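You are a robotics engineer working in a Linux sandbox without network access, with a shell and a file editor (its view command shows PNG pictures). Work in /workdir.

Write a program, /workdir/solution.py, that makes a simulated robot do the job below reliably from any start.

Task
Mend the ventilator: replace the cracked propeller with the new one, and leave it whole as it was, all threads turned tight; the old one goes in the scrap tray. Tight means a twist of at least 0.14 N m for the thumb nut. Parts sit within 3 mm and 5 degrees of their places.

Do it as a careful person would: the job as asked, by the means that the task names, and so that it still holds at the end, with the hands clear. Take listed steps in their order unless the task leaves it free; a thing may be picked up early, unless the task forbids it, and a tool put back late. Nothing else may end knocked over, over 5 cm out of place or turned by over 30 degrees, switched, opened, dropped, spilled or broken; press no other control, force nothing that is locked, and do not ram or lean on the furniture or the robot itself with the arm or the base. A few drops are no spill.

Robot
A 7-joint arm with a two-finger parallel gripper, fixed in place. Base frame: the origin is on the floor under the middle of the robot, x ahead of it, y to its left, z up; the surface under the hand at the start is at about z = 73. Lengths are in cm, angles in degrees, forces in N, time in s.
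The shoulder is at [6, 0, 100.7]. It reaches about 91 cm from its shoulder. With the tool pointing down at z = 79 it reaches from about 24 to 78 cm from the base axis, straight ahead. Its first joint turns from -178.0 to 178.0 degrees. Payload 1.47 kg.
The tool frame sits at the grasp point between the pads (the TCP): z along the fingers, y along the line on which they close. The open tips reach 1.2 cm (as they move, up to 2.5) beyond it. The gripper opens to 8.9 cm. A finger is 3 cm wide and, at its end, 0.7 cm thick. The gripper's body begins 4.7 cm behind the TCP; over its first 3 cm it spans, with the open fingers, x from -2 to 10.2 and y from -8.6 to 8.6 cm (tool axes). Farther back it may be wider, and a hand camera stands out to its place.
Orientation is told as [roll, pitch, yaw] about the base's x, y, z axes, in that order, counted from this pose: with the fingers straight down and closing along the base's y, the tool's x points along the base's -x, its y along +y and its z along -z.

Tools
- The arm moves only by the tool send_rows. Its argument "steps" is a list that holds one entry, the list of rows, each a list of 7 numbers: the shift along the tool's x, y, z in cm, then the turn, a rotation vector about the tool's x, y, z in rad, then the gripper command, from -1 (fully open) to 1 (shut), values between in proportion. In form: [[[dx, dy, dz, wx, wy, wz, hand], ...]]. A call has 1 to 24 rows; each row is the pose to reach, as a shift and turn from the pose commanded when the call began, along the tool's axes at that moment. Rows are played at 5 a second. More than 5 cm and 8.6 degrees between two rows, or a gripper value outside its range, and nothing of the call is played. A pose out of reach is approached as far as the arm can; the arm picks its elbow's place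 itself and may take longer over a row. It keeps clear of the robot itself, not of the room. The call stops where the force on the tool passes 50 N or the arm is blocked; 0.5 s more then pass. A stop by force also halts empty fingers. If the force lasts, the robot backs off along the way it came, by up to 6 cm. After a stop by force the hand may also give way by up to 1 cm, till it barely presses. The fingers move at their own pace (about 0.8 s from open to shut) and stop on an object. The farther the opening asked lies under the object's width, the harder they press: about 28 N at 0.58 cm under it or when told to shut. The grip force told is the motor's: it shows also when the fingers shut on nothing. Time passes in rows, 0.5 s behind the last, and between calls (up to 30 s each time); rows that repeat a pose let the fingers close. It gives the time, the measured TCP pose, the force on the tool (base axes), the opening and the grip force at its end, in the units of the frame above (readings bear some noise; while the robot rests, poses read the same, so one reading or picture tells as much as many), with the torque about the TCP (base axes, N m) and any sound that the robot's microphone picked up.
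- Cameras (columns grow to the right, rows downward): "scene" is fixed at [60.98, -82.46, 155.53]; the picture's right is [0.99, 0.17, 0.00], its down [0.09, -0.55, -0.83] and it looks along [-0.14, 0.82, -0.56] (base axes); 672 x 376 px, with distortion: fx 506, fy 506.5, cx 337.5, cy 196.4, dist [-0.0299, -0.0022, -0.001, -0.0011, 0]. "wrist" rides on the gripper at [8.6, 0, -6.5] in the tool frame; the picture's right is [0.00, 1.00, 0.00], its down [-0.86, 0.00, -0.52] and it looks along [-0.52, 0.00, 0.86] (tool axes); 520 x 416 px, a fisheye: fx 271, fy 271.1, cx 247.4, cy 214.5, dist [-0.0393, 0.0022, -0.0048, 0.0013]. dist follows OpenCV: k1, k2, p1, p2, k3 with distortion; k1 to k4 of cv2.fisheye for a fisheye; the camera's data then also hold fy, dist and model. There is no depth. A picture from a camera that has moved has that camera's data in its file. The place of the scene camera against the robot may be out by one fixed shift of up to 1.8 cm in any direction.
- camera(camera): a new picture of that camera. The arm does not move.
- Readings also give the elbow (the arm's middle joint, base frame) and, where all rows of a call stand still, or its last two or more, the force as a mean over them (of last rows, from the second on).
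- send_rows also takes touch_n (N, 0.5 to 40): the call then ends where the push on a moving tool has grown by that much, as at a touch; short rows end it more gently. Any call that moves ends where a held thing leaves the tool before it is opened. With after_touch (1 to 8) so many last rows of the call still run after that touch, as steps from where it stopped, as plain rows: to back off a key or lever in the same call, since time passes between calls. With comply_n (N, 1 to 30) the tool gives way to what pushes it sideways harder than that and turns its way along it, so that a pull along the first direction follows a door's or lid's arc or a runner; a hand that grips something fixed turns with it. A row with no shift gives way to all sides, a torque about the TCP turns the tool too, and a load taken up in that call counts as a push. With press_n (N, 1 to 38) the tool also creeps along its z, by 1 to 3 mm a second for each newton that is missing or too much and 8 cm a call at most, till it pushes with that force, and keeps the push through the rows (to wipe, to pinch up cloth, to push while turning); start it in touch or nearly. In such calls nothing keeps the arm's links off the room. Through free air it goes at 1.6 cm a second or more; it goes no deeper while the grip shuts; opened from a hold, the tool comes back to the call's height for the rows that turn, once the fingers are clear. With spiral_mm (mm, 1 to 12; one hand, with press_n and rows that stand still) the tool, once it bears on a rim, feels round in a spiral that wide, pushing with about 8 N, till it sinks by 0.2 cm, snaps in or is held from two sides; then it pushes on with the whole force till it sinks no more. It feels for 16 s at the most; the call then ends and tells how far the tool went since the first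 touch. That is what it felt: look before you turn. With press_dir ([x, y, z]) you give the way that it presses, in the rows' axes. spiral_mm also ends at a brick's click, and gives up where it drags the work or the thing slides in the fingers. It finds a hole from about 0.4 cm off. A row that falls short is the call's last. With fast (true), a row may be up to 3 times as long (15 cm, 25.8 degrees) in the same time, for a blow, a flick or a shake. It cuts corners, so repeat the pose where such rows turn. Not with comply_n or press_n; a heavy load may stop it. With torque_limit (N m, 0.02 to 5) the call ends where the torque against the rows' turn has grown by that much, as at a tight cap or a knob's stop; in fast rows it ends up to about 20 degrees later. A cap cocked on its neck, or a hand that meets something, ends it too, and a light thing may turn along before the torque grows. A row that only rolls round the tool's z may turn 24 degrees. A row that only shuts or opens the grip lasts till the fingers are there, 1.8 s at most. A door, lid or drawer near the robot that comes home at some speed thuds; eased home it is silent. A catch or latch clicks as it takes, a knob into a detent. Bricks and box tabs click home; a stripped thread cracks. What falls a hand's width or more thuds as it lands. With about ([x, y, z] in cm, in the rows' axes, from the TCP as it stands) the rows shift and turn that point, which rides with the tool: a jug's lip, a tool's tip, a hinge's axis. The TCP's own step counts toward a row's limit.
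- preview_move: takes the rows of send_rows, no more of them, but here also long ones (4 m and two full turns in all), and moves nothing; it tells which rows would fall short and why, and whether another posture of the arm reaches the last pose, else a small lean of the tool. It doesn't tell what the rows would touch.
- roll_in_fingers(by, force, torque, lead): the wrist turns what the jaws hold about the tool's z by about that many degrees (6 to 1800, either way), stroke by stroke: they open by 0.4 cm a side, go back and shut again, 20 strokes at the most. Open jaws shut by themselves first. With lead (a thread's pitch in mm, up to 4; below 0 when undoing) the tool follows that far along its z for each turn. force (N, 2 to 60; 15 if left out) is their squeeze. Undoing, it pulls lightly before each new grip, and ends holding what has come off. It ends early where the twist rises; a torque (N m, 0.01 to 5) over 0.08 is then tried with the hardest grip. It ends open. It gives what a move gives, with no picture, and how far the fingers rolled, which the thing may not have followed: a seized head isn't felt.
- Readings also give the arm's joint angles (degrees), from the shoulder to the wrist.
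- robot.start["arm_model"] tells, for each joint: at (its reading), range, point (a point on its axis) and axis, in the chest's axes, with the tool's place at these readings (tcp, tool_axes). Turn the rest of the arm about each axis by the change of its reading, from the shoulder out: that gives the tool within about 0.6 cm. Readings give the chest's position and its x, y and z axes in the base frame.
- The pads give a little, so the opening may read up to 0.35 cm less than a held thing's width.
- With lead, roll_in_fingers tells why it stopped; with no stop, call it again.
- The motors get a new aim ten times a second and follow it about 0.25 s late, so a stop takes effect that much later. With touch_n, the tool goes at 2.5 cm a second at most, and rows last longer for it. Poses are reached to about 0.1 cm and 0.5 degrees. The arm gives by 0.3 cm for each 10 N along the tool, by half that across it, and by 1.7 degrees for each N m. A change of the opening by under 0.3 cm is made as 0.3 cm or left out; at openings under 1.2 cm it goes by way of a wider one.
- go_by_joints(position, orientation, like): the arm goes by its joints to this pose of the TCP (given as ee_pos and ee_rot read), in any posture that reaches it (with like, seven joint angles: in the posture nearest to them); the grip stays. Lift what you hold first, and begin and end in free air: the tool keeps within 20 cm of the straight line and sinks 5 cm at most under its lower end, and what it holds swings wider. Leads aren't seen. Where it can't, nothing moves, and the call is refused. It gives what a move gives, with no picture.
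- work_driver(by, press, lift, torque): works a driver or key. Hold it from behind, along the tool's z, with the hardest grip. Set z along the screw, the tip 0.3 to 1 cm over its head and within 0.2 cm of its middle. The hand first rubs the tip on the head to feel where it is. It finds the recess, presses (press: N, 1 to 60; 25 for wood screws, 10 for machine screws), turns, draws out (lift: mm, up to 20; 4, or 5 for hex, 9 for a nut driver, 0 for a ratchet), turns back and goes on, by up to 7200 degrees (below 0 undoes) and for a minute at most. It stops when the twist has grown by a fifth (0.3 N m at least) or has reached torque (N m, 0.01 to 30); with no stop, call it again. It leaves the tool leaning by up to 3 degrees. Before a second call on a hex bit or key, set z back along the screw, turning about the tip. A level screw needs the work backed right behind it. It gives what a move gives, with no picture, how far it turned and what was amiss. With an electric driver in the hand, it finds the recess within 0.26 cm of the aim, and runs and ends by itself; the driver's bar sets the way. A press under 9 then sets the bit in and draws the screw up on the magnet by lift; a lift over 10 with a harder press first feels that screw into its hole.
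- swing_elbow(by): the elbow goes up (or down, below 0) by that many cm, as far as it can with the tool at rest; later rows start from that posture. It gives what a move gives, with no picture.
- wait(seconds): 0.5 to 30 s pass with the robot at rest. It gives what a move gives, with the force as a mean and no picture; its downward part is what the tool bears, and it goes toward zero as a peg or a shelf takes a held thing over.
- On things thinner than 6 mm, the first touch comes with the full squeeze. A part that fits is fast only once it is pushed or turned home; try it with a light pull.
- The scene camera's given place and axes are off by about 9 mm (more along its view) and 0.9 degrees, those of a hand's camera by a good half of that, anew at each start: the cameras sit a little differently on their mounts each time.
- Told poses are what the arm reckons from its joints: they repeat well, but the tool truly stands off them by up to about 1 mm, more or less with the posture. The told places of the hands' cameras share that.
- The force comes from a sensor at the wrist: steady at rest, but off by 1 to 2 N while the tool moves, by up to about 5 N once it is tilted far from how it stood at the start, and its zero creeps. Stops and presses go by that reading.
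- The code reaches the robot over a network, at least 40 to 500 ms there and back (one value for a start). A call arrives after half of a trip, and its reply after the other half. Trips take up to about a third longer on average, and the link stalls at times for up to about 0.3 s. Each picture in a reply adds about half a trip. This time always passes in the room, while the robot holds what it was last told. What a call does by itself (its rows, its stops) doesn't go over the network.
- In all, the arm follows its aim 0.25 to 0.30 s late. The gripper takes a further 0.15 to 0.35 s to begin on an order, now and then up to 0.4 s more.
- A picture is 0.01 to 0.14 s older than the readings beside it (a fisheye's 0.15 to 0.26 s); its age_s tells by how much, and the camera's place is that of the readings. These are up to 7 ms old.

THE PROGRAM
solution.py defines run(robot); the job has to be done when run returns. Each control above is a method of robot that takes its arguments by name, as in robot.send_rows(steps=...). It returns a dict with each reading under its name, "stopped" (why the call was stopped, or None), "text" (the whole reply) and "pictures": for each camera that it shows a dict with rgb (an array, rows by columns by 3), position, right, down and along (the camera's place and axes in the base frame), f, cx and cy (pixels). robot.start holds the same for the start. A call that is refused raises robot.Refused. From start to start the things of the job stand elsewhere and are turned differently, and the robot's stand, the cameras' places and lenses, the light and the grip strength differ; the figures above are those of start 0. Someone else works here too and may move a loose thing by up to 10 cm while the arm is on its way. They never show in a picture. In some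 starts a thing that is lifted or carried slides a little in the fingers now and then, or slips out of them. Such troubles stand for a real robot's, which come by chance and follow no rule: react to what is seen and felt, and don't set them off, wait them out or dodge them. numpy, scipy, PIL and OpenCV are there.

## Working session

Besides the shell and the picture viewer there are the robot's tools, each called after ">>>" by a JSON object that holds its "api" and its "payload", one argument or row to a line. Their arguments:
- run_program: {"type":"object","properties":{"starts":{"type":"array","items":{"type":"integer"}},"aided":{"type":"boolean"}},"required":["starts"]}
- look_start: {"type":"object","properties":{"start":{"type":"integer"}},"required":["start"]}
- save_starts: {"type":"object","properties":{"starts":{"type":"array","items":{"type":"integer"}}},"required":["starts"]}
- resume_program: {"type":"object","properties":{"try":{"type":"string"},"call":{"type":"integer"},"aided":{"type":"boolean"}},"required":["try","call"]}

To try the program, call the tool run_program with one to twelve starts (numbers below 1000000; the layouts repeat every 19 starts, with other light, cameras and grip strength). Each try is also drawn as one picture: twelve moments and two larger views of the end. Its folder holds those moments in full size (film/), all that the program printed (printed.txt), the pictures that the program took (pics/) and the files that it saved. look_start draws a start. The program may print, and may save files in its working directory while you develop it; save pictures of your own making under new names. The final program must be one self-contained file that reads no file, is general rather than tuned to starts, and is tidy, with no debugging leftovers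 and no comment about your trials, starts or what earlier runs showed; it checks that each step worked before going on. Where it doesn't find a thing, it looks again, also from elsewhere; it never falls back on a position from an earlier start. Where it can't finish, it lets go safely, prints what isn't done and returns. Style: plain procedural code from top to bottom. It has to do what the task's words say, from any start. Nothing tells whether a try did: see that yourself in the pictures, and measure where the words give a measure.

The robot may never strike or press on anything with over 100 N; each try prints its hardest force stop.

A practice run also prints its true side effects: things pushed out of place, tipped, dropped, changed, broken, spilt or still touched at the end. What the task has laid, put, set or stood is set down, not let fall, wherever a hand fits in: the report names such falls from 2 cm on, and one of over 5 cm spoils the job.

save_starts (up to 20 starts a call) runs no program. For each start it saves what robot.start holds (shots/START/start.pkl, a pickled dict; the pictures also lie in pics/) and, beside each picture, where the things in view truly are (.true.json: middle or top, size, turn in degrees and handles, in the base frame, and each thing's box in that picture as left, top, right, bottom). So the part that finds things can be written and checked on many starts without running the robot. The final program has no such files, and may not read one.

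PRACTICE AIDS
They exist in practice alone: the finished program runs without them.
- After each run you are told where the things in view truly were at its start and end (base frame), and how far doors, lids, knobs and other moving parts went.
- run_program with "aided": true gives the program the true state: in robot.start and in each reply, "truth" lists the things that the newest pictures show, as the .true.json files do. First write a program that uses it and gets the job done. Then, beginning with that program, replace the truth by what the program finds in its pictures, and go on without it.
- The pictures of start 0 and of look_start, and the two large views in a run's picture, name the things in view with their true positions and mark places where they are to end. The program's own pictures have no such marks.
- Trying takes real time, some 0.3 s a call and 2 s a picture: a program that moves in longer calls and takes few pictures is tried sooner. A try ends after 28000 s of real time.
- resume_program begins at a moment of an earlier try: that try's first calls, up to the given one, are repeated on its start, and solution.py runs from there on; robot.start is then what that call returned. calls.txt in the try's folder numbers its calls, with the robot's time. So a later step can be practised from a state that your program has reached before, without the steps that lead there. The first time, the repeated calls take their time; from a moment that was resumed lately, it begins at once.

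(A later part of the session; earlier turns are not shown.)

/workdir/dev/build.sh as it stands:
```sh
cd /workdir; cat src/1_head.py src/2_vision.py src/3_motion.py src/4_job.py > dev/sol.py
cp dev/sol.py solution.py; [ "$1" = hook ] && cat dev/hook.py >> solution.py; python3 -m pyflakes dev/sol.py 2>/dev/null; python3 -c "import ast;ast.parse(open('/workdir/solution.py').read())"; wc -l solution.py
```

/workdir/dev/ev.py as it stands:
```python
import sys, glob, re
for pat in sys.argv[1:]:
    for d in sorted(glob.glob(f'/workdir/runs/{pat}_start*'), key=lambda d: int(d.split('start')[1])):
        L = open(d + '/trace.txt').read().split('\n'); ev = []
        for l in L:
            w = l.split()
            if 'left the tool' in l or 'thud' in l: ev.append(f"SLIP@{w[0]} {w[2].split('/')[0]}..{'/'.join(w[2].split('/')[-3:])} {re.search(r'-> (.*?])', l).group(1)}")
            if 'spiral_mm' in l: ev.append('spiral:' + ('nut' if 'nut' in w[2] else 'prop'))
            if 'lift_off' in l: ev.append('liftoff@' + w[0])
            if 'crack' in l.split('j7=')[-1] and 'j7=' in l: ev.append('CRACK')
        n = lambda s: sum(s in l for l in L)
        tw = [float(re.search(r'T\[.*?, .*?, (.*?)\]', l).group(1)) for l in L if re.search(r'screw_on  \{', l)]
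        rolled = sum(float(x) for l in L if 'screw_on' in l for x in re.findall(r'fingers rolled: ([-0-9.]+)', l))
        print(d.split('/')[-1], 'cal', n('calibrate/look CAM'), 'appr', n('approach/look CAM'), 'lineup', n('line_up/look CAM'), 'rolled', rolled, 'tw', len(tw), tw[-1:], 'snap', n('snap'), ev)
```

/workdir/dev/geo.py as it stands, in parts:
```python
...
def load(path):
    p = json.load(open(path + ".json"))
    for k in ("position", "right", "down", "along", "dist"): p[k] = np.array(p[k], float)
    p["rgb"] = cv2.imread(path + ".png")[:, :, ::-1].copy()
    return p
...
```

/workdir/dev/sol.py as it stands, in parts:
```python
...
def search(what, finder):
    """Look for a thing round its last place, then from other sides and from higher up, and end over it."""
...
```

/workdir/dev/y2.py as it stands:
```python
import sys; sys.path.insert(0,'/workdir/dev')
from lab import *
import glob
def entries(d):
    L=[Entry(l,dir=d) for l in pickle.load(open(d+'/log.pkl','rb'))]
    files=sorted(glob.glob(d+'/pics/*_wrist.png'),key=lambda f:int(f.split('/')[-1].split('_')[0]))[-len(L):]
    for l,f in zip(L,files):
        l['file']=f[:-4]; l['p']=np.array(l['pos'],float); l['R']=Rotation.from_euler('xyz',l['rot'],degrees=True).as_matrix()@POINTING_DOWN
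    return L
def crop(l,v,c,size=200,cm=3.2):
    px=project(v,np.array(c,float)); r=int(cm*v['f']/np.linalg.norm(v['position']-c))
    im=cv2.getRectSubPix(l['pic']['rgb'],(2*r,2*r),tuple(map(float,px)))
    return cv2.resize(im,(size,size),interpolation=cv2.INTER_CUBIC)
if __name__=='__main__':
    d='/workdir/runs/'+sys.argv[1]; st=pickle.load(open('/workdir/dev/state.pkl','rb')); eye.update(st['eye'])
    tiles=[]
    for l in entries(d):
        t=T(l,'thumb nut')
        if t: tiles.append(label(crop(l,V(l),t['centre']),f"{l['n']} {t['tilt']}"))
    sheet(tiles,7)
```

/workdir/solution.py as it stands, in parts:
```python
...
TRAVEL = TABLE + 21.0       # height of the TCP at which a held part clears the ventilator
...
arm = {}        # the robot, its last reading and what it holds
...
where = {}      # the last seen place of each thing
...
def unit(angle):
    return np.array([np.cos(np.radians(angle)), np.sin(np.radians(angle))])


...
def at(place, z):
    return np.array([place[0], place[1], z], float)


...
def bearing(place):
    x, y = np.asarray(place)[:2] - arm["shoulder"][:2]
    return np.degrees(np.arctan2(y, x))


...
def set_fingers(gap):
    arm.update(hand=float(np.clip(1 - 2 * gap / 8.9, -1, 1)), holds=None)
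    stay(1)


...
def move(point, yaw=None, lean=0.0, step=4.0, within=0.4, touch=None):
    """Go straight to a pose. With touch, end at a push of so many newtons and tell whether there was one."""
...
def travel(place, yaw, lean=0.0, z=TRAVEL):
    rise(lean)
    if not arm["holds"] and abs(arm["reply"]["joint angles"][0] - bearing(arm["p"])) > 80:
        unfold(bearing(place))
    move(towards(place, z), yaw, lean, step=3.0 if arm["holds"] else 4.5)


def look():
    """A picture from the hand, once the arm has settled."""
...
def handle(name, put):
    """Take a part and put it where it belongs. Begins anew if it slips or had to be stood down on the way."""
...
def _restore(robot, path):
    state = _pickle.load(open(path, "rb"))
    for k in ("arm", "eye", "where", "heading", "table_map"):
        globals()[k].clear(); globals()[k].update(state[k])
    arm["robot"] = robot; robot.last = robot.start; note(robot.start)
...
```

>>> {"api": "run_program", "payload": {
  "starts": [202,200,208],
  "aided": true
}}

```text
start 202: the program ran to its end; ended at 769 s after 287 calls; force stops 0; side effects: none; picture: runs/042_start202/film.png
truly, at the start (base frame, cm): ventilator middle [44.2, 35.0, 79.6], turned -40.0 degrees; new propeller middle [60.1, 13.1, 74.6], turned 92.0 degrees; thumb nut middle [44.2, 35.0, 86.1], turned -40.0 degrees; wire guard middle [44.2, 35.0, 87.5], turned -40.0 degrees; cracked propeller middle [44.2, 35.0, 83.4], turned -40.0 degrees; scrap top [25.5, 52.1, 73.4], turned -47.0 degrees
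truly, at the end (base frame, cm): ventilator middle [44.2, 35.0, 79.6], turned -40.0 degrees; new propeller middle [44.1, 35.0, 83.4], turned 42.0 degrees; thumb nut middle [44.2, 35.0, 86.1], turned 20.0 degrees; wire guard middle [44.2, 35.0, 87.5], turned -40.0 degrees; cracked propeller middle [25.3, 52.1, 75.0], turned 38.0 degrees; scrap top [25.5, 52.1, 73.4], turned -47.0 degrees; scrap tray middle [25.5, 52.1, 74.2], turned -47.0 degrees
The cracked propeller is not in the fingers; looking for it.
The new propeller is not in the fingers; looking for it.
The ventilator is mended.

start 200: the program ran to its end; ended at 510 s after 222 calls; force stops 0; side effects: none; picture: runs/042_start200/film.png
truly, at the start (base frame, cm): ventilator middle [45.2, 29.0, 79.6], turned -48.0 degrees; new propeller middle [64.5, 12.4, 74.6], turned 80.0 degrees; thumb nut middle [45.2, 29.0, 86.1], turned -48.0 degrees; wire guard middle [45.2, 29.0, 87.5], turned -48.0 degrees; cracked propeller middle [45.2, 29.0, 83.4], turned -48.0 degrees; scrap top [23.3, 44.7, 73.4], turned -27.0 degrees
truly, at the end (base frame, cm): ventilator middle [45.2, 29.0, 79.6], turned -48.0 degrees; new propeller middle [45.2, 29.0, 83.4], turned 35.0 degrees; thumb nut middle [44.5, 24.8, 80.4], turned 149.0 degrees; wire guard middle [69.6, -5.6, 75.2], turned -59.0 degrees; cracked propeller middle [23.3, 44.8, 75.0], turned 44.0 degrees; scrap top [23.3, 44.7, 73.4], turned -27.0 degrees
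The nut is not in the fingers; looking for it.
Stopped: the nut is not to be found. Not done: screw the nut on tight, snap the guard on

start 208: the program ran to its end; ended at 738 s after 247 calls; force stops 0; side effects: none; picture: runs/042_start208/film.png
truly, at the start (base frame, cm): ventilator middle [54.2, 47.9, 79.6], turned -33.0 degrees; new propeller middle [69.1, 24.6, 74.6], turned 38.0 degrees; thumb nut middle [54.2, 47.9, 86.1], turned -33.0 degrees; wire guard middle [54.2, 47.9, 87.5], turned -33.0 degrees; cracked propeller middle [54.2, 47.9, 83.4], turned -33.0 degrees; scrap top [28.3, 58.9, 73.4], turned -64.0 degrees
truly, at the end (base frame, cm): ventilator middle [54.2, 47.9, 79.6], turned -33.0 degrees; new propeller middle [54.1, 47.9, 83.4], turned 51.0 degrees; thumb nut middle [54.2, 47.9, 86.1], turned 29.0 degrees; wire guard middle [54.2, 47.9, 87.5], turned -33.0 degrees; cracked propeller middle [27.9, 58.9, 75.0], turned 38.0 degrees; scrap top [28.3, 58.9, 73.4], turned -64.0 degrees
The ventilator is mended.
```

```bash
cd /workdir; python3 dev/ev.py 042; grep -n "left the tool\|thud" runs/042_start*/trace.txt | cut -c1-420; echo; tail -45 runs/042_start200/trace.txt | cut -c1-260
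```

```text
042_start200 cal 10 appr 6 lineup 2 rolled 0 tw 0 [] snap 0 ['SLIP@190 handle..line_up/travel/move [46.61, 24.22, 94.01]']
042_start202 cal 10 appr 12 lineup 6 rolled 2161.0 tw 2 [0.28] snap 1 ['SLIP@120 step..handle/take/move [44.01, 34.9, 89.16]', 'SLIP@169 step..take/rise/move [59.96, 13.09, 94.05]']
042_start208 cal 10 appr 9 lineup 6 rolled 2113.0 tw 2 [0.23] snap 1 []
runs/042_start200/trace.txt:195:190 t458.2 handle/fit_nut/slide_on_shaft/line_up/travel/move  {'n': 9, 'd': [20.91, 10.0, 0.03]} -> [46.61, 24.22, 94.01] [-0.2, 0.0, -5.7] F[-0.5, 0.4, 0.6] T[-0.03, -0.08, -0.01] g1.89 e130 j7=-143.1 J[25, 2, 6]b31 stopped in row 7: the held thing left the tool; the commanded pose is now the measured one
runs/042_start202/trace.txt:123:120 t351.5 step/scrap_cracked_propeller/handle/take/move  {'touch_n': 6, 'n': 12, 'd': [-0.0, 0.03, -5.05]} -> [44.01, 34.9, 89.16] [0.2, 0.0, -75.3] F[-0.1, 0.2, 0.2] T[-0.04, -0.01, -0.02] g3.25 e128 j7=-61.5 J[40, 13, 2]b43 stopped in row 7: the held thing left the tool; the commanded pose is now the measured one
runs/042_start202/trace.txt:173:169 t423.9 step/put_new_propeller_on/handle/take/rise/move  {'n': 8, 'd': [0.0, 0.0, -15.18]} -> [59.96, 13.09, 94.05] [0.0, 0.0, -33.6] F[0.1, 0.2, 0.0] T[-0.03, -0.01, -0.01] g3.25 e127 j7=-132.9 J[14, 18, 0]b14 heard: thud | stopped in row 8: the held thing left the tool; the commanded pose is now the measured one

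178 t440.9 step/put_nut_on/handle/take/approach/move  {'touch_n': 8, 'n': 2, 'd': [-0.02, -0.0, 0.05]} -> [51.04, 6.63, 82.88] [-0.2, 0.3, -50.0] F[-0.2, 0.0, 0.1] T[0.01, -0.03, -0.01] g4.77 e129 j7=-123.2 J[16, 10, -8]b8 
179 t442.1 step/put_nut_on/handle/take/approach/look wait {'seconds': 0.5} -> [51.04, 6.63, 82.88] [-0.2, 0.3, -50.0] F[-0.2, 0.19, 0.12] T[-0.01, -0.04, -0.02] g4.77 e129 j7=-123.2 J[16, 10, -8]b8 
180 step/put_nut_on/handle/take/approach/look CAM ventilator [45.2, 29.0, 79.6] -48.0 0; new [45.1, 29.0, 83.4] 35.0 0; thumb [51.0, 6.6, 74.0] -40.0 0; wire [69.6, -5.6, 75.2] -59.0 0; cracked [23.3, 44.8, 75.0] 44.0 0; seal [87.7, 1.4, 73.5] -135.0 0
181 t445.1 step/put_nut_on/handle/take/approach/move  {'touch_n': 8, 'n': 10, 'd': [-0.09, -0.02, 4.13]} -> [51.04, 6.57, 78.77] [0.1, -0.2, -50.1] F[-0.3, 0.5, 0.3] T[-0.05, -0.04, 0.0] g4.77 e128 j7=-123.8 J[16, 15, -7]b8 
182 t446.3 step/put_nut_on/handle/take/approach/look wait {'seconds': 0.5} -> [51.05, 6.57, 78.79] [0.2, -0.3, -50.1] F[-0.23, 0.53, 0.29] T[-0.04, -0.04, 0.0] g4.77 e128 j7=-123.8 J[16, 15, -7]b8 
183 step/put_nut_on/handle/take/approach/look CAM ventilator [45.2, 29.0, 79.6] -48.0 0; new [45.1, 29.0, 83.4] 35.0 0; thumb [51.0, 6.6, 74.0] -40.0 0; wire [69.6, -5.6, 75.2] -59.0 0; cracked [23.3, 44.8, 75.0] 44.0 0; seal [87.7, 1.4, 73.5] -135.0 0; strain
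184 t448.7 step/put_nut_on/handle/take/approach/move  {'touch_n': 3, 'n': 7, 'd': [-0.0, -0.01, 2.84]} -> [51.06, 6.59, 75.93] [0.1, -0.2, -50.1] F[-0.3, 0.1, 0.0] T[0.01, -0.04, -0.01] g4.77 e127 j7=-124.4 J[15, 19, -6]b8 
185 t449.8 step/put_nut_on/handle/take/approach/look wait {'seconds': 0.5} -> [51.07, 6.58, 75.95] [0.2, -0.3, -50.1] F[-0.3, 0.21, -0.04] T[-0.01, -0.06, 0.0] g4.77 e127 j7=-124.4 J[15, 19, -6]b8 
186 step/put_nut_on/handle/take/approach/look CAM ventilator [45.2, 29.0, 79.6] -48.0 0; new [45.1, 29.0, 83.4] 35.0 0; thumb [51.0, 6.6, 74.0] -40.0 0; wire [69.6, -5.6, 75.2] -59.0 0; cracked [23.3, 44.8, 75.0] 44.0 0; seal [87.7, 1.4, 73.5] -135.0 0
187 t452.1 put_nut_on/handle/take/squeeze/set_fingers/stay  {'n': 1, 'd': [0.0, 0.0, 0.0]} -> [51.03, 6.59, 75.95] [0.0, 0.0, -50.0] F[-0.23, 0.3, 0.17] T[0.0, -0.04, -0.01] g2.94 e127 j7=-124.6 J[15, 19, -6]b8 
188 t453.7 step/put_nut_on/handle/take/move  {'touch_n': 6, 'n': 4, 'd': [0.0, 0.0, -1.5]} -> [51.07, 6.54, 77.47] [0.0, 0.0, -50.0] F[-0.6, 0.3, -0.1] T[-0.02, -0.08, -0.02] g2.94 e127 j7=-124.2 J[15, 17, -6]b8 
189 t456.0 step/put_nut_on/handle/take/rise/move  {'n': 8, 'd': [0.0, -0.0, -16.53]} -> [51.07, 6.54, 94.03] [0.0, 0.0, -50.0] F[-0.2, 0.6, -0.1] T[-0.06, -0.02, 0.0] g2.94 e130 j7=-121.6 J[14, -1, -6]b8 
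190 t458.2 handle/fit_nut/slide_on_shaft/line_up/travel/move  {'n': 9, 'd': [20.91, 10.0, 0.03]} -> [46.61, 24.22, 94.01] [-0.2, 0.0, -5.7] F[-0.5, 0.4, 0.6] T[-0.03, -0.08, -0.01] g1.89 e130 j7=-143.1 J[25, 2, 6]b31 stopped in row 7: the held thing left the t
191 t459.3 step/put_nut_on/handle/let_go/set_fingers/stay  {'n': 1, 'd': [0.0, 0.0, 0.0]} -> [46.61, 24.21, 94.01] [-0.2, 0.0, -5.8] F[-0.23, 0.26, 0.33] T[-0.01, -0.03, 0.0] g4.77 e130 j7=-143.1 J[25, 2, 6]b31 
192 t460.8 step/put_nut_on/handle/let_go/move  {'n': 4, 'd': [0.0, -0.01, -2.5]} -> [46.59, 24.2, 96.51] [-0.2, 0.0, -5.8] F[0.1, 0.6, 0.0] T[-0.07, 0.01, 0.0] g4.77 e130 j7=-143.2 J[25, 1, 6]b31 
193 t461.8 put_nut_on/handle/take/approach/set_fingers/stay  {'n': 1, 'd': [0.0, 0.0, 0.0]} -> [46.58, 24.2, 96.49] [-0.2, 0.0, -5.8] F[0.0, 0.59, 0.0] T[-0.05, -0.02, 0.0] g4.77 e130 j7=-143.2 J[25, 1, 6]b31 
194 t464.1 put_nut_on/handle/take/approach/travel/move  {'n': 8, 'd': [-0.03, 0.03, 2.49]} -> [46.65, 24.25, 93.99] [0.0, 0.1, -59.8] F[0.0, 0.7, 0.0] T[-0.08, 0.0, -0.01] g4.77 e130 j7=-89.2 J[25, 2, 5]b31 
195 t465.6 take/approach/locate_housing/search/travel/move  {'n': 3, 'd': [4.78, 1.21, -0.0]} -> [45.29, 29.04, 94.0] [0.0, 0.1, -59.8] F[-0.3, 0.5, 0.1] T[-0.05, -0.05, -0.01] g4.77 e129 j7=-83.2 J[28, 5, 8]b36 
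196 t466.7 put_nut_on/handle/take/approach/locate_housing/search/look wait {'seconds': 0.5} -> [45.3, 29.01, 94.01] [0.0, 0.1, -59.8] F[-0.4, 0.3, 0.19] T[-0.02, -0.07, -0.01] g4.77 e129 j7=-83.3 J[28, 5, 8]b36 
197 put_nut_on/handle/take/approach/locate_housing/search/look CAM ventilator [45.2, 29.0, 79.6] -48.0 0; new [45.2, 29.0, 83.4] 35.0 0; thumb [44.5, 24.8, 80.4] 149.0 97; wire [69.6, -5.6, 75.2] -59.0 0; cracked [23.3, 44.8, 75.0] 44.0 0; scrap [23.3, 44.7, 7
198 t468.4 take/approach/locate/search/travel/move  {'n': 3, 'd': [-4.8, -1.28, 0.0]} -> [46.59, 24.11, 94.0] [0.0, 0.1, -59.8] F[-0.2, 0.2, 0.0] T[-0.01, -0.03, 0.0] g4.77 e130 j7=-89.4 J[25, 2, 6]b31 
199 t469.6 put_nut_on/handle/take/approach/locate/search/look wait {'seconds': 0.5} -> [46.58, 24.15, 94.0] [0.0, 0.1, -59.8] F[-0.26, 0.23, 0.16] T[-0.02, -0.04, 0.0] g4.77 e130 j7=-89.4 J[25, 2, 6]b31 
200 put_nut_on/handle/take/approach/locate/search/look CAM ventilator [45.2, 29.0, 79.6] -48.0 0; new [45.2, 29.0, 83.4] 35.0 0; thumb [44.5, 24.8, 80.4] 149.0 97; wire [69.6, -5.6, 75.2] -59.0 0; cracked [23.3, 44.8, 75.0] 44.0 0; ventilator [68.4, 52.3, 86.3
201 t472.7 take/approach/locate/search/travel/move  {'n': 10, 'd': [0.05, 0.06, 0.0]} -> [46.65, 24.21, 94.02] [0.0, 0.1, 10.5] F[-0.2, 0.5, 0.1] T[-0.05, -0.02, -0.01] g4.8 e130 j7=-159.6 J[23, 2, 8]b31 
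202 t473.8 put_nut_on/handle/take/approach/locate/search/look wait {'seconds': 0.5} -> [46.64, 24.22, 94.02] [0.0, 0.1, 10.5] F[-0.4, 0.49, 0.04] T[-0.04, -0.08, -0.02] g4.8 e130 j7=-159.5 J[23, 2, 8]b31 
203 put_nut_on/handle/take/approach/locate/search/look CAM ventilator [45.2, 29.0, 79.6] -48.0 0; new [45.2, 29.0, 83.4] 35.0 0; thumb [44.5, 24.8, 80.4] 149.0 97; wire [69.6, -5.6, 75.2] -59.0 0; cracked [23.3, 44.8, 75.0] 44.0 0; ventilator [68.4, 52.3, 86.3
204 t479.1 take/approach/locate/search/travel/move  {'n': 21, 'd': [0.03, 0.0, 0.02]} -> [46.65, 24.23, 94.02] [0.0, 0.0, -149.2] F[-0.2, 0.4, 0.2] T[-0.03, -0.02, 0.0] g4.77 e130 j7=0.2 J[25, 2, 6]b31 
205 t480.7 take/approach/locate/search/travel/move  {'n': 4, 'd': [-0.04, -0.01, 0.02]} -> [46.56, 24.19, 94.01] [0.0, 0.0, -169.3] F[0.0, 0.5, 0.1] T[-0.05, 0.01, 0.0] g4.8 e130 j7=20.2 J[25, 2, 6]b31 
206 t481.8 put_nut_on/handle/take/approach/locate/search/look wait {'seconds': 0.5} -> [46.56, 24.19, 94.01] [0.0, 0.0, -169.2] F[-0.03, 0.49, 0.37] T[-0.05, 0.03, 0.0] g4.8 e130 j7=20.2 J[25, 2, 6]b31 
207 put_nut_on/handle/take/approach/locate/search/look CAM ventilator [45.2, 29.0, 79.6] -48.0 0; new [45.2, 29.0, 83.4] 35.0 0; thumb [44.5, 24.8, 80.4] 149.0 97; wire [69.6, -5.6, 75.2] -59.0 0; cracked [23.3, 44.8, 75.0] 44.0 0; ventilator [68.4, 52.3, 86.3
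208 t487.1 take/approach/locate/search/travel/move  {'n': 21, 'd': [0.05, -0.02, -8.88]} -> [46.54, 24.27, 102.88] [0.1, -0.4, -9.5] F[0.2, 0.4, -0.1] T[-0.04, 0.03, 0.0] g4.77 e130 j7=-139.7 J[24, -2, 7]b31 
209 t488.6 take/approach/locate/search/travel/move  {'n': 4, 'd': [-0.09, -0.04, -1.12]} -> [46.66, 24.19, 104.01] [-0.1, 0.0, 11.1] F[-0.5, 0.4, -0.1] T[-0.04, -0.07, 0.0] g4.77 e130 j7=-160.4 J[24, -1, 7]b31 
210 t489.8 put_nut_on/handle/take/approach/locate/search/look wait {'seconds': 0.5} -> [46.65, 24.19, 104.01] [-0.1, 0.0, 11.0] F[-0.41, 0.27, -0.07] T[-0.03, -0.07, 0.0] g4.77 e130 j7=-160.3 J[24, -1, 7]b31 
211 put_nut_on/handle/take/approach/locate/search/look CAM ventilator [45.2, 29.0, 79.6] -48.0 0; new [45.2, 29.0, 83.4] 35.0 0; thumb [44.5, 24.8, 80.4] 149.0 97; wire [69.6, -5.6, 75.2] -59.0 0; cracked [23.3, 44.8, 75.0] 44.0 0; ventilator [68.4, 52.3, 86.3
212 t493.3 take/approach/locate/search/travel/move  {'n': 12, 'd': [0.03, 0.04, 0.01]} -> [46.62, 24.26, 104.04] [-0.2, -0.1, -79.1] F[-0.1, 0.4, 0.3] T[-0.03, -0.01, 0.0] g4.77 e130 j7=-70.2 J[23, -1, 8]b31 
213 t494.4 put_nut_on/handle/take/approach/locate/search/look wait {'seconds': 0.5} -> [46.62, 24.25, 104.04] [-0.2, -0.1, -79.0] F[-0.18, 0.31, 0.35] T[-0.04, -0.02, 0.0] g4.77 e130 j7=-70.3 J[23, -1, 8]b31 
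214 put_nut_on/handle/take/approach/locate/search/look CAM ventilator [45.2, 29.0, 79.6] -48.0 0; new [45.2, 29.0, 83.4] 35.0 0; thumb [44.5, 24.8, 80.4] 149.0 97; wire [69.6, -5.6, 75.2] -59.0 0; cracked [23.3, 44.8, 75.0] 44.0 0; ventilator [68.4, 52.3, 86.3
215 t498.0 take/approach/locate/search/travel/move  {'n': 12, 'd': [-0.04, -0.04, -5.96]} -> [46.58, 24.18, 109.97] [-0.1, 0.3, -169.6] F[-0.3, 0.3, -0.1] T[-0.03, -0.05, 0.0] g4.77 e130 j7=20.3 J[21, -1, 9]b31 
216 t499.1 put_nut_on/handle/take/approach/locate/search/look wait {'seconds': 0.5} -> [46.57, 24.19, 109.96] [-0.1, 0.3, -169.5] F[-0.3, 0.2, 0.05] T[0.0, -0.08, 0.0] g4.77 e130 j7=20.2 J[21, -1, 9]b31 
217 put_nut_on/handle/take/approach/locate/search/look CAM ventilator [45.2, 29.0, 79.6] -48.0 0; new [45.2, 29.0, 83.4] 35.0 0; thumb [44.5, 24.8, 80.4] 149.0 97; wire [69.6, -5.6, 75.2] -59.0 0; cracked [23.3, 44.8, 75.0] 44.0 0
218 t504.4 take/approach/locate/search/travel/move  {'n': 21, 'd': [0.05, -0.02, -1.81]} -> [46.62, 24.24, 111.77] [0.1, 0.4, -9.2] F[-0.4, 0.0, 0.3] T[0.01, -0.05, -0.01] g4.77 e130 j7=-140.1 J[21, 0, 9]b31 
219 t505.9 take/approach/locate/search/travel/move  {'n': 4, 'd': [0.01, -0.02, -0.23]} -> [46.64, 24.18, 111.98] [-0.2, 0.0, 10.6] F[-0.6, 0.6, 0.3] T[-0.08, -0.08, 0.01] g4.77 e130 j7=-159.8 J[21, 0, 10]b31 
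220 t507.1 put_nut_on/handle/take/approach/locate/search/look wait {'seconds': 0.5} -> [46.64, 24.19, 111.98] [-0.2, 0.0, 10.6] F[-0.48, 0.52, 0.02] T[-0.06, -0.06, 0.01] g4.77 e130 j7=-159.7 J[21, 0, 10]b31 
221 put_nut_on/handle/take/approach/locate/search/look CAM ventilator [45.2, 29.0, 79.6] -48.0 0; new [45.2, 29.0, 83.4] 35.0 0; thumb [44.5, 24.8, 80.4] 149.0 97; wire [69.6, -5.6, 75.2] -59.0 0; cracked [23.3, 44.8, 75.0] 44.0 0
222 t510.4 withdraw/move  {'n': 10, 'd': [4.98, -1.82, 2.99]} -> [42.07, 21.49, 109.02] [0.0, -0.1, -59.3] F[-0.1, 0.1, 0.2] T[0.01, -0.01, -0.02] g4.77 e130 j7=-91.0 J[23, -11, 7]b31 
```

View /workdir/runs/042_start200/film.png

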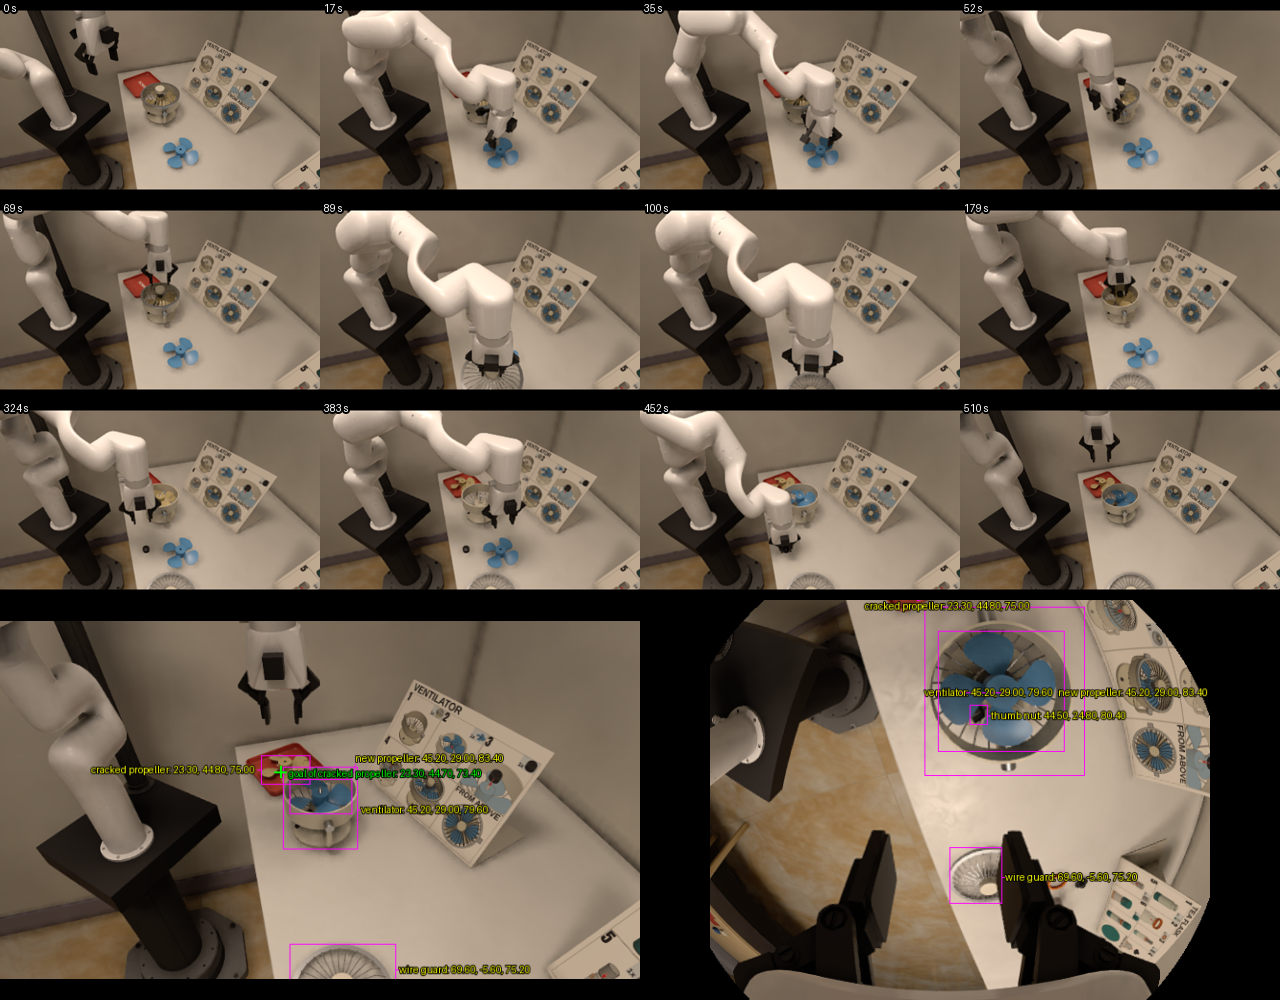

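```bash
cd /workdir; python3 - <<'E'
import glob,re,os,numpy as np
runs=sorted(glob.glob('runs/0[2-4]*_start*'))
tot=0; sl=0
for d in runs:
    p=d+'/printed.txt'
    if not os.path.exists(p): continue
    txt=open(p).read()
    if not os.path.exists(d+'/trace.txt'):
        if 'fingers' in txt: print(d, 'no trace', txt.count('fingers'), 'mended' in txt)
        tot+=1; continue
    L=open(d+'/trace.txt').read().split('\n')
    if len(L)<150 and 'fingers' not in txt: continue
    tot+=1
    v=None
    for l in L:
        m=re.search(r'CAM.*?ventilator \[([-\d.]+), ([-\d.]+), 79',l)
        if m: v=np.array([float(m.group(1)),float(m.group(2))])
        if 'left the tool' in l:
            pos=np.array(eval(re.search(r'-> (.*?])', l).group(1))); g=re.search(r' g([\d.]+) ',l).group(1)
            print(d[5:], l.split()[0], l.split()[2][-60:], 'gap',g,'z',pos[2],'dist',None if v is None else round(float(np.linalg.norm(pos[:2]-v)),1),'mended' in txt); sl+=1
print(tot,sl)
E
ls dev; sed -n 1,60p dev/y18.py
```

```text
023_start53 188 handle/fit_nut/slide_on_shaft/line_up/travel/move gap 2.13 z 94.1 dist 5.3 False
024_start61 113 step/scrap_cracked_propeller/handle/take/rise/move gap 3.26 z 93.98 dist 0.1 True
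033_start57 160 _test/handle/park/set_down/move gap 2.07 z 80.53 dist 47.2 False
038_start79 159 step/put_new_propeller_on/handle/take/rise/move gap 3.2 z 87.17 dist 24.5 True
039_start88 238 put_guard_on/handle/fit_guard/line_up/travel/move gap 3.28 z 94.04 dist 18.2 True
040_start104 160 step/put_new_propeller_on/handle/take/rise/move gap 3.28 z 87.21 dist 30.9 True
040_start104 281 step/put_guard_on/handle/park/set_down/move gap 3.48 z 82.65 dist 24.6 True
runs/041_start200 no trace 1 True
runs/041_start202 no trace 3 True
runs/041_start208 no trace 1 True
042_start200 190 handle/fit_nut/slide_on_shaft/line_up/travel/move gap 1.89 z 94.01 dist 5.0 False
042_start202 120 step/scrap_cracked_propeller/handle/take/move gap 3.25 z 89.16 dist 0.2 True
042_start202 169 step/put_new_propeller_on/handle/take/rise/move gap 3.25 z 94.05 dist 27.0 True
95 10
a1.py
base.py
build.sh
data.py
drv1.py
drv2.py
drv3.py
e1.py
e10.py
e11.py
e12.py
e13.py
e2.py
e3.py
e4.py
e5.py
e6.py
e7.py
e8.py
e9.py
ed.py
ev.py
geo.py
hook.py
lab.py
m14.pkl
maps.py
mcache.pkl
mont.py
mounts.pkl
pr.sh
sol.py
state.pkl
t1.py
t2.py
t3.py
t4.py
t5.py
t6.py
t7.py
t8.py
t9.py
tr.sh
u1.py
u2.py
u3.py
u4.py
u5.py
vis.py
w1.py
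w2.py
w3.py
w4.py
w5.py
w6.py
w7.py
x1.py
y1.py
y10.py
y11.py
y12.py
y13.py
y14.py
y15.py
y16.py
y17.py
y18.py
y2.py
y3.py
y4.py
y5.py
y6.py
y7.py
y8.py
y9.py
from y11 import *
for k,L in runs(*sys.argv[1:]).items():
    m,white,miss,n=setup(k,L); st=pickle.load(open(L[0]['dir']+'/state_remove_guard.pkl','rb')); eye.update(st['eye']); F=[];H=[]
    for l in L:
        if 'locate_housing' in l['tag'] and l['truth'] and T(l,'ventilator'):
            t=top_of(l,'housing'); v=V(l); p=find_round(v,HOUSING,t,3,0.42)
            if p is not None: q,d=fit_size(v,HOUSING,p); F.append([*((q-t)@l['R'][:,:2]),d[2]])
    print(k,f'miss {miss:.2f} trim',np.round(eye['mount'][:3]-m[:3],2),'housing',np.round(np.median(F,0),2),np.round(np.abs(F).max(0),2))
```

```bash
cd /workdir; grep CAM runs/023_start53/trace.txt | tail -2 | cut -c1-330; grep CAM runs/033_start57/trace.txt | tail -1 | cut -c1-330; cat > dev/sheet.py <<'E'
import glob, cv2, numpy as np, sys
def sheet(files, out, cols=4, s=0.62):
    ims=[]
    for f in files:
        im=cv2.resize(cv2.imread(f),None,fx=s,fy=s,interpolation=cv2.INTER_AREA if s<1 else cv2.INTER_CUBIC); cv2.putText(im,f.split('/')[-3][-9:]+' '+f.split('/')[-1][:3],(4,16),0,0.55,(0,255,255),1); ims.append(im)
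    while len(ims)%cols: ims.append(np.zeros_like(ims[0]))
    cv2.imwrite(out,np.vstack([np.hstack(ims[i:i+cols]) for i in range(0,len(ims),cols)]))
if __name__=='__main__':
    run,a,b=sys.argv[1],int(sys.argv[2]),sys.argv[3]
    fs=sorted(glob.glob(f'/workdir/runs/{run}/pics/*_wrist.png'))[a:(None if b=='-' else int(b))]
    sheet(fs,'/workdir/pics/sheet.png',int(sys.argv[4]) if len(sys.argv)>4 else 4,float(sys.argv[5]) if len(sys.argv)>5 else 0.62)
E
python3 - <<'E'
import sys; sys.path.insert(0,'/workdir/dev')
from sheet import *
import pickle
L=pickle.load(open('/workdir/runs/042_start200/log.pkl','rb'))
fs=sorted(glob.glob('/workdir/runs/042_start200/pics/*_wrist.png'))
for i,(l,f) in enumerate(zip(L,fs[1:])):
    if i>20: print(i+1,f[-13:],l['n'],l['tag'][-70:])
sheet([fs[i] for i in (-8,-7,-6,-5)]+[f for l,f in zip(L,fs[1:]) if 'scrap_cracked_propeller/locate_housing' in l['tag']][-1:]+[fs[-3]],'/workdir/pics/sheet.png',3,1.0)
E
cat dev/y11.py; ls dev/*.py | head -0; grep -l "_test" dev/*.py
```

```text
204 put_nut_on/handle/take/approach/locate/search/look CAM 
208 put_nut_on/handle/take/approach/look CAM 
256 _test/fit_nut/locate/search/look CAM ventilator [51.2, 29.4, 79.6] -76.0 0; new [51.2, 29.4, 83.4] 96.0 0; thumb [51.2, 29.4, 86.1] 107.0 0; wire [50.5, 6.9, 75.2] -75.0 0; cracked [27.7, 53.2, 75.0] -53.0 0; ventilator [63.0, 57.8, 86.3] -54.0 0; scrap [28.0, 53.3, 74.2] -55.0 0
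22 134_wrist.png 111 crap_cracked_propeller/handle/take/approach/locate_housing/search/look
23 136_wrist.png 113 scrap_cracked_propeller/handle/take/approach/locate/search/look
24 146_wrist.png 122 step/scrap_cracked_propeller/handle/scrap/look
25 157_wrist.png 132 step/scrap_cracked_propeller/handle/scrap/locate_tray/search/look
26 159_wrist.png 134 step/scrap_cracked_propeller/handle/scrap/locate/search/look
27 162_wrist.png 137 step/scrap_cracked_propeller/locate_housing/search/look
28 166_wrist.png 141 put_new_propeller_on/handle/take/approach/locate/search/look
29 171_wrist.png 145 step/put_new_propeller_on/handle/take/approach/look
30 174_wrist.png 148 step/put_new_propeller_on/handle/take/approach/look
31 177_wrist.png 151 step/put_new_propeller_on/handle/take/approach/look
32 184_wrist.png 157 /put_new_propeller_on/handle/fit_propeller/slide_on_shaft/line_up/look
33 187_wrist.png 160 /put_new_propeller_on/handle/fit_propeller/slide_on_shaft/line_up/look
34 196_wrist.png 169 p/put_new_propeller_on/handle/fit_propeller/locate_housing/search/look
35 199_wrist.png 171 step/put_new_propeller_on/handle/fit_propeller/locate/search/look
36 203_wrist.png 175 put_nut_on/handle/take/approach/locate/search/look
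37 208_wrist.png 180 step/put_nut_on/handle/take/approach/look
38 211_wrist.png 183 step/put_nut_on/handle/take/approach/look
39 214_wrist.png 186 step/put_nut_on/handle/take/approach/look
40 226_wrist.png 197 put_nut_on/handle/take/approach/locate_housing/search/look
41 229_wrist.png 200 put_nut_on/handle/take/approach/locate/search/look
42 232_wrist.png 203 put_nut_on/handle/take/approach/locate/search/look
43 237_wrist.png 207 put_nut_on/handle/take/approach/locate/search/look
44 241_wrist.png 211 put_nut_on/handle/take/approach/locate/search/look
45 244_wrist.png 214 put_nut_on/handle/take/approach/locate/search/look
46 247_wrist.png 217 put_nut_on/handle/take/approach/locate/search/look
47 252_wrist.png 221 put_nut_on/handle/take/approach/locate/search/look
from y2 import *
def sights_of(L, white):
    out=[]
    for l in L:
        if l['tag'].endswith('calibrate/look'):
            g=top_of(l,'new propeller'); g[2]=TABLE+3.2
            v=view_of(l['pic'],np.zeros(6),white); b=find_blue_blades(v,g,4); bore=find_bore(v,b[0] if b else g)
            if bore is not None: out.append((v['picture'],project(v,bore)))
    return out[-10:],g
def free_fit(v,t):
    best=None
    for s in (-0.25,0,0.25):
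        f=lambda q: edge_support(v,[(r+q[2],d,a,b) for r,d,a,b in HOUSING],at(q,RIM)[None],UP[None])[0]
        q=climb(f,np.array([t[0],t[1],s]))
        if best is None or f(q)>best[0]: best=(f(q),q)
    return best[1]-[t[0],t[1],0]
if __name__=='__main__':
  for k,L in runs('023','024','034').items():
    m,white,miss,n=setup(k,L); S,g=sights_of(L,white)
    E=[];F=[]
    for l in L:
        if 'locate_housing' in l['tag'] and l['truth'] and T(l,'ventilator'):
            t=top_of(l,'housing'); v=V(l); p=find_round(v,HOUSING,t,3,0.42)
            if p is not None: E.append((p-t)@l['R'][:,:2]); q=free_fit(v,t); F.append([*(at(q,0)@l['R'][:,:2]),q[2]])
    E=np.array(E);F=np.array(F)
    print(k,f'miss {miss:.2f}','err tool x,y',np.round(np.median(E,0),2),'max',np.round(np.abs(E).max(),2),'| free',np.round(np.median(F,0),2),'sd',np.round(F.std(0),2))
    if k.endswith('72'):
        R=[project(camera_of(p,m),g)-px for p,px in S]; print(np.round(np.array(R),2).tolist()); print({q:S[0][0][q] for q in ('f','fy','cx','cy','dist')})
dev/drv1.py
dev/drv2.py
dev/drv3.py
dev/hook.py
```

View /workdir/pics/sheet.png

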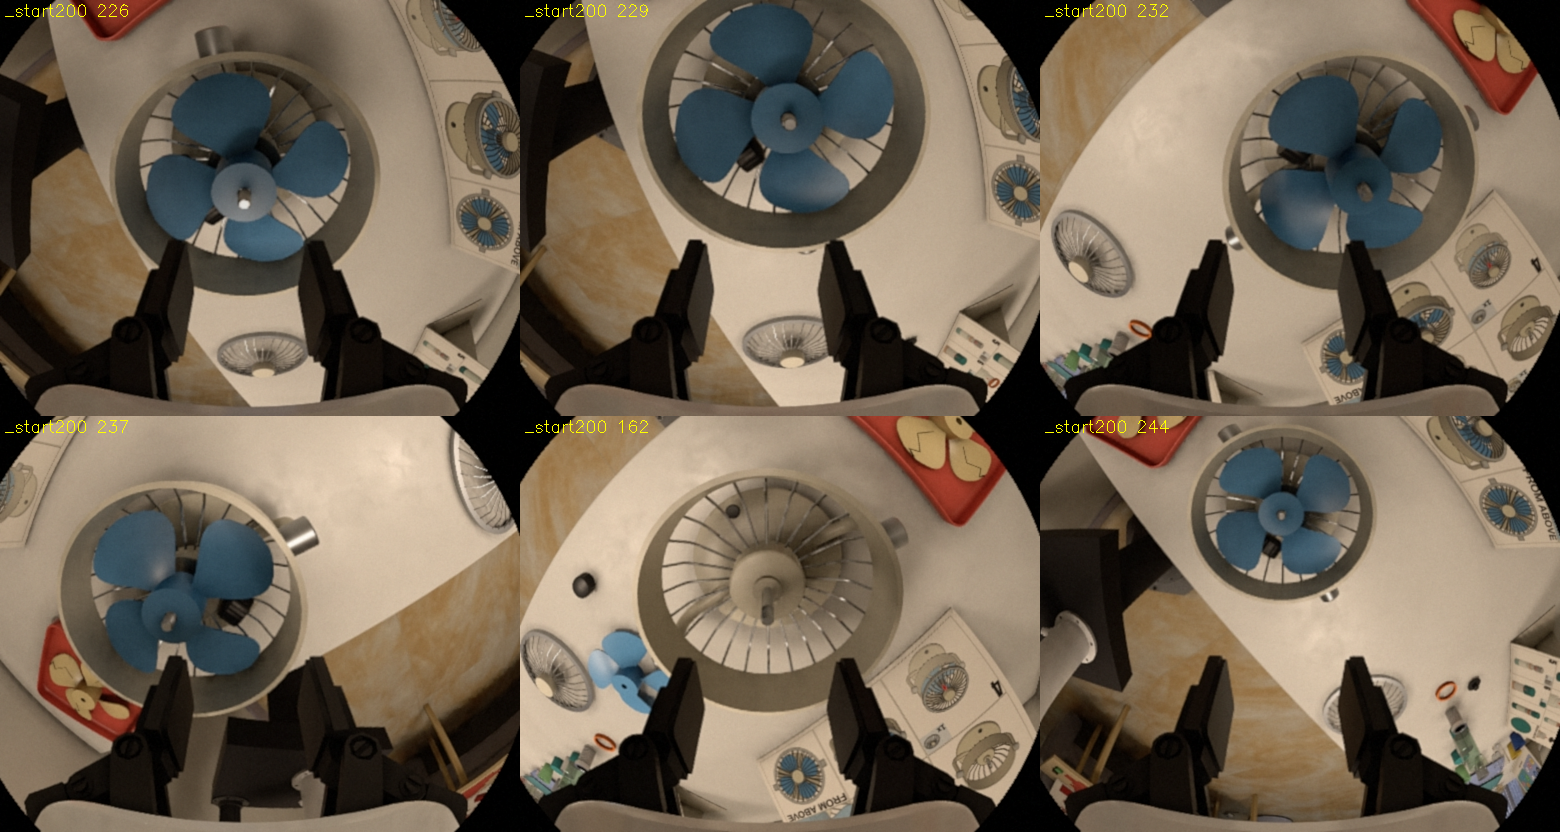

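```bash
cd /workdir; cat dev/drv3.py; ls runs/042_start200; sed -n 185,191p runs/042_start200/calls.txt; grep "^#" runs/042_start20*/trace.txt; grep -n "put_nut_on/handle/take/rise\|remove_nut/handle/take/rise" runs/042_start208/trace.txt | cut -c1-200; cat dev/y2.py | head -40
```

```text
def _show(tag):
    r = arm["reply"]; print(tag, r["time"], np.round(arm["p"], 2), r["ee_rot"], round(bearing(arm["p"])), r["joint angles"], r["elbow"], r["stopped"])
def _test(robot):
    arm.update(robot=robot, hand=-1.0, holds=None, shoulder=np.array([6, 0, 100.7]))
    note(robot.start); _show("start")
    def swing(by=30):
        try: r = note(robot.swing_elbow(by=by)); _show("swing"); print(r["text"].split("\n")[-3:])
        except robot.Refused as e: print("refused", e)
    swing(); swing()
    p = arm["p"].copy(); b = bearing(p)
    for turn, short in ((-290, 13), (-200, 10), (-110, 13), (-20, 13), (-20, 0), (-110, 0), (-200, 0), (-290, 0), (-20, 0)):
        move(towards(p, TRAVEL, short), b + turn); _show("moved"); swing()
calls.txt
film
film.png
log.pkl
pics
printed.txt
solution.py
state_put_new_propeller_on.pkl
state_put_nut_on.pkl
state_remove_guard.pkl
state_remove_nut.pkl
state_scrap_cracked_propeller.pkl
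trace.txt
185 449.8 s wait
186 450.0 s camera
187 452.1 s send_rows
188 453.7 s send_rows
189 456.0 s send_rows
190 458.2 s send_rows
191 459.3 s send_rows
runs/042_start200/trace.txt:# remove_guard after call 52
runs/042_start200/trace.txt:# remove_nut after call 74
runs/042_start200/trace.txt:# scrap_cracked_propeller after call 99
runs/042_start200/trace.txt:# put_new_propeller_on after call 137
runs/042_start200/trace.txt:# put_nut_on after call 171
runs/042_start202/trace.txt:# remove_guard after call 52
runs/042_start202/trace.txt:# remove_nut after call 75
runs/042_start202/trace.txt:# scrap_cracked_propeller after call 101
runs/042_start202/trace.txt:# put_new_propeller_on after call 152
runs/042_start202/trace.txt:# put_nut_on after call 204
runs/042_start202/trace.txt:# put_guard_on after call 251
runs/042_start208/trace.txt:# remove_guard after call 47
runs/042_start208/trace.txt:# remove_nut after call 70
runs/042_start208/trace.txt:# scrap_cracked_propeller after call 95
runs/042_start208/trace.txt:# put_new_propeller_on after call 134
runs/042_start208/trace.txt:# put_nut_on after call 168
runs/042_start208/trace.txt:# put_guard_on after call 213
90:88 t320.6 step/remove_nut/handle/take/rise/move  {'n': 3, 'd': [0.0, 0.01, -4.49]} -> [54.14, 47.95, 93.98] [0.1, 0.0, -45.4] F[0.1, 0.2, -0.3] T[-0.03, 0.01, 0.0] g2.97 e116 j7=-83.0 J[34, 50, 22]
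191:186 t484.8 step/put_nut_on/handle/take/rise/move  {'n': 8, 'd': [-0.03, 0.0, -16.55]} -> [47.37, 25.25, 94.04] [0.0, -0.1, -30.4] F[0.2, 0.2, -0.6] T[-0.04, 0.03, 0.0] g2.97 e130 j7=-117.7 J[26, 4
import sys; sys.path.insert(0,'/workdir/dev')
from lab import *
import glob
def entries(d):
    L=[Entry(l,dir=d) for l in pickle.load(open(d+'/log.pkl','rb'))]
    files=sorted(glob.glob(d+'/pics/*_wrist.png'),key=lambda f:int(f.split('/')[-1].split('_')[0]))[-len(L):]
    for l,f in zip(L,files):
        l['file']=f[:-4]; l['p']=np.array(l['pos'],float); l['R']=Rotation.from_euler('xyz',l['rot'],degrees=True).as_matrix()@POINTING_DOWN
    return L
def crop(l,v,c,size=200,cm=3.2):
    px=project(v,np.array(c,float)); r=int(cm*v['f']/np.linalg.norm(v['position']-c))
    im=cv2.getRectSubPix(l['pic']['rgb'],(2*r,2*r),tuple(map(float,px)))
    return cv2.resize(im,(size,size),interpolation=cv2.INTER_CUBIC)
if __name__=='__main__':
    d='/workdir/runs/'+sys.argv[1]; st=pickle.load(open('/workdir/dev/state.pkl','rb')); eye.update(st['eye'])
    tiles=[]
    for l in entries(d):
        t=T(l,'thumb nut')
        if t: tiles.append(label(crop(l,V(l),t['centre']),f"{l['n']} {t['tilt']}"))
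    sheet(tiles,7)
```

```bash
cd /workdir; cat > dev/drv4.py <<'E'
def _test(robot):
    import json
    P = json.load(open("/workdir/dev/param.json"))
    _restore(robot, f"/workdir/runs/{P['run']}/state_put_nut_on.pkl")
    arm.update(hand=1 - 2 * 2.11 / 8.9, holds=None)
    def nut():
        look(); t = [t for t in robot.truth or [] if t["name"] == "thumb nut"]
        if t:
            c = np.array(t[0]["centre"]); d = c[:2] - where["housing"][:2]
            print("nut", c, "r", np.linalg.norm(d).round(2), "angle", np.degrees(np.arctan2(d[1], d[0])).round(), "yaw", t[0]["yaw"], "tilt", t[0]["tilt"])
        else: print("nut unseen")
    move(at(where["housing"][:2] + P["r"] * unit(P["a"]), TRAVEL), bearing(where["housing"]) - 30)
    set_fingers(4.8); nut()
    handle("new propeller", park)
    for turn in (-60, -180, -300):
        travel(where["housing"], bearing(where["housing"]) + turn); nut()
E
cat > dev/mk.sh <<'E'
cd /workdir; sh dev/build.sh hook; cat dev/$1 >> solution.py
E
sh dev/mk.sh drv4.py; echo '{"run":"042_start200","r":6.5,"a":-60}' > dev/param.json
```

```text
1146 solution.py
```

>>> {"api": "resume_program", "payload": {
  "try": "042_start200",
  "call": 189,
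  "aided": true
}}

```text
start 200: the program crashed; ended at 458 s after 1 calls; force stops 0; side effects: none; picture: runs/043_start200/film.png
truly, at the start (base frame, cm): ventilator middle [45.2, 29.0, 79.6], turned -48.0 degrees; new propeller middle [64.5, 12.4, 74.6], turned 80.0 degrees; thumb nut middle [45.2, 29.0, 86.1], turned -48.0 degrees; wire guard middle [45.2, 29.0, 87.5], turned -48.0 degrees; cracked propeller middle [45.2, 29.0, 83.4], turned -48.0 degrees; scrap top [23.3, 44.7, 73.4], turned -27.0 degrees
truly, at the end (base frame, cm): ventilator middle [45.2, 29.0, 79.6], turned -48.0 degrees; new propeller middle [45.1, 29.0, 83.4], turned 35.0 degrees; thumb nut middle [58.2, 10.9, 74.1], turned -98.0 degrees; wire guard middle [69.6, -5.6, 75.2], turned -59.0 degrees; cracked propeller middle [23.3, 44.8, 75.0], turned 44.0 degrees; scrap top [23.3, 44.7, 73.4], turned -27.0 degrees; ventilator leaflet middle [68.4, 52.3, 86.3], turned -29.0 degrees; scrap tray middle [23.3, 44.7, 74.2], turned -27.0 degrees
Traceback (most recent call last):
  File "solution.py", line 1145, in run
    try: globals().get("_test", _real_run)(spy)
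         ~~~~~~~~~~~~~~~~~~~~~~~~~~~~~~~~~^^^^^
  File "solution.py", line 1158, in _test
    move(at(where["housing"][:2] + P["r"] * unit(P["a"]), TRAVEL), bearing(where["housing"]) - 30)
    ~~~~^^^^^^^^^^^^^^^^^^^^^^^^^^^^^^^^^^^^^^^^^^^^^^^^^^^^^^^^^^^^^^^^^^^^^^^^^^^^^^^^^^^^^^^^^^
  File "solution.py", line 527, in move
    raise Trouble("the arm was stopped: " + stopped)
<run_path>.Trouble: the arm was stopped: stopped in row 7: the held thing left the tool; the commanded pose is now the measured one
```

```bash
cd /workdir; echo '{"run":"042_start208","r":6.5,"a":-120}' > dev/param.json; sed -n 186,189p runs/042_start208/trace.txt | cut -c1-150
```

```text
181 t476.5 step/put_nut_on/handle/take/approach/move  {'touch_n': 3, 'n': 7, 'd': [0.01, -0.04, 2.79]} -> [47.4, 25.19, 75.92] [0.0, -0.1, -30.5] F[0.
182 t477.8 step/put_nut_on/handle/take/approach/look wait {'seconds': 0.5} -> [47.4, 25.2, 75.94] [0.0, -0.1, -30.5] F[0.1, 0.22, -0.38] T[-0.04, 0.03
183 step/put_nut_on/handle/take/approach/look CAM ventilator [54.2, 47.9, 79.6] -33.0 0; new [54.1, 47.9, 83.4] 51.0 0; thumb [47.3, 25.2, 74.0] -16.0
184 t480.4 put_nut_on/handle/take/squeeze/set_fingers/stay  {'n': 1, 'd': [0.0, 0.0, 0.0]} -> [47.4, 25.2, 75.94] [0.0, -0.1, -30.5] F[0.08, 0.2, -0.3
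```

>>> {"api": "resume_program", "payload": {
  "try": "042_start208",
  "call": 186,
  "aided": true
}}

```text
start 208: the program ran to its end; ended at 544 s after 32 calls; force stops 0; side effects: none; picture: runs/044_start208/film.png
truly, at the start (base frame, cm): ventilator middle [54.2, 47.9, 79.6], turned -33.0 degrees; new propeller middle [69.1, 24.6, 74.6], turned 38.0 degrees; thumb nut middle [54.2, 47.9, 86.1], turned -33.0 degrees; wire guard middle [54.2, 47.9, 87.5], turned -33.0 degrees; cracked propeller middle [54.2, 47.9, 83.4], turned -33.0 degrees; scrap top [28.3, 58.9, 73.4], turned -64.0 degrees
truly, at the end (base frame, cm): ventilator middle [54.2, 47.9, 79.6], turned -33.0 degrees; new propeller middle [59.3, 20.8, 74.6], turned 82.0 degrees; thumb nut middle [51.3, 51.8, 80.5], turned 67.0 degrees; wire guard middle [73.3, 5.6, 75.2], turned -42.0 degrees; cracked propeller middle [27.9, 58.9, 75.0], turned 38.0 degrees; scrap top [28.3, 58.9, 73.4], turned -64.0 degrees; ventilator leaflet middle [66.7, 73.4, 86.3], turned -49.0 degrees; scrap tray middle [28.3, 58.9, 74.2], turned -64.0 degrees
nut [51.3 51.8 80.5] r 4.82 angle 128.0 yaw 67.0 tilt 82
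nut [51.3 51.8 80.5] r 4.86 angle 127.0 yaw 67.0 tilt 82
nut [51.3 51.8 80.5] r 4.86 angle 127.0 yaw 67.0 tilt 82
nut [51.3 51.8 80.5] r 4.86 angle 127.0 yaw 67.0 tilt 82
```

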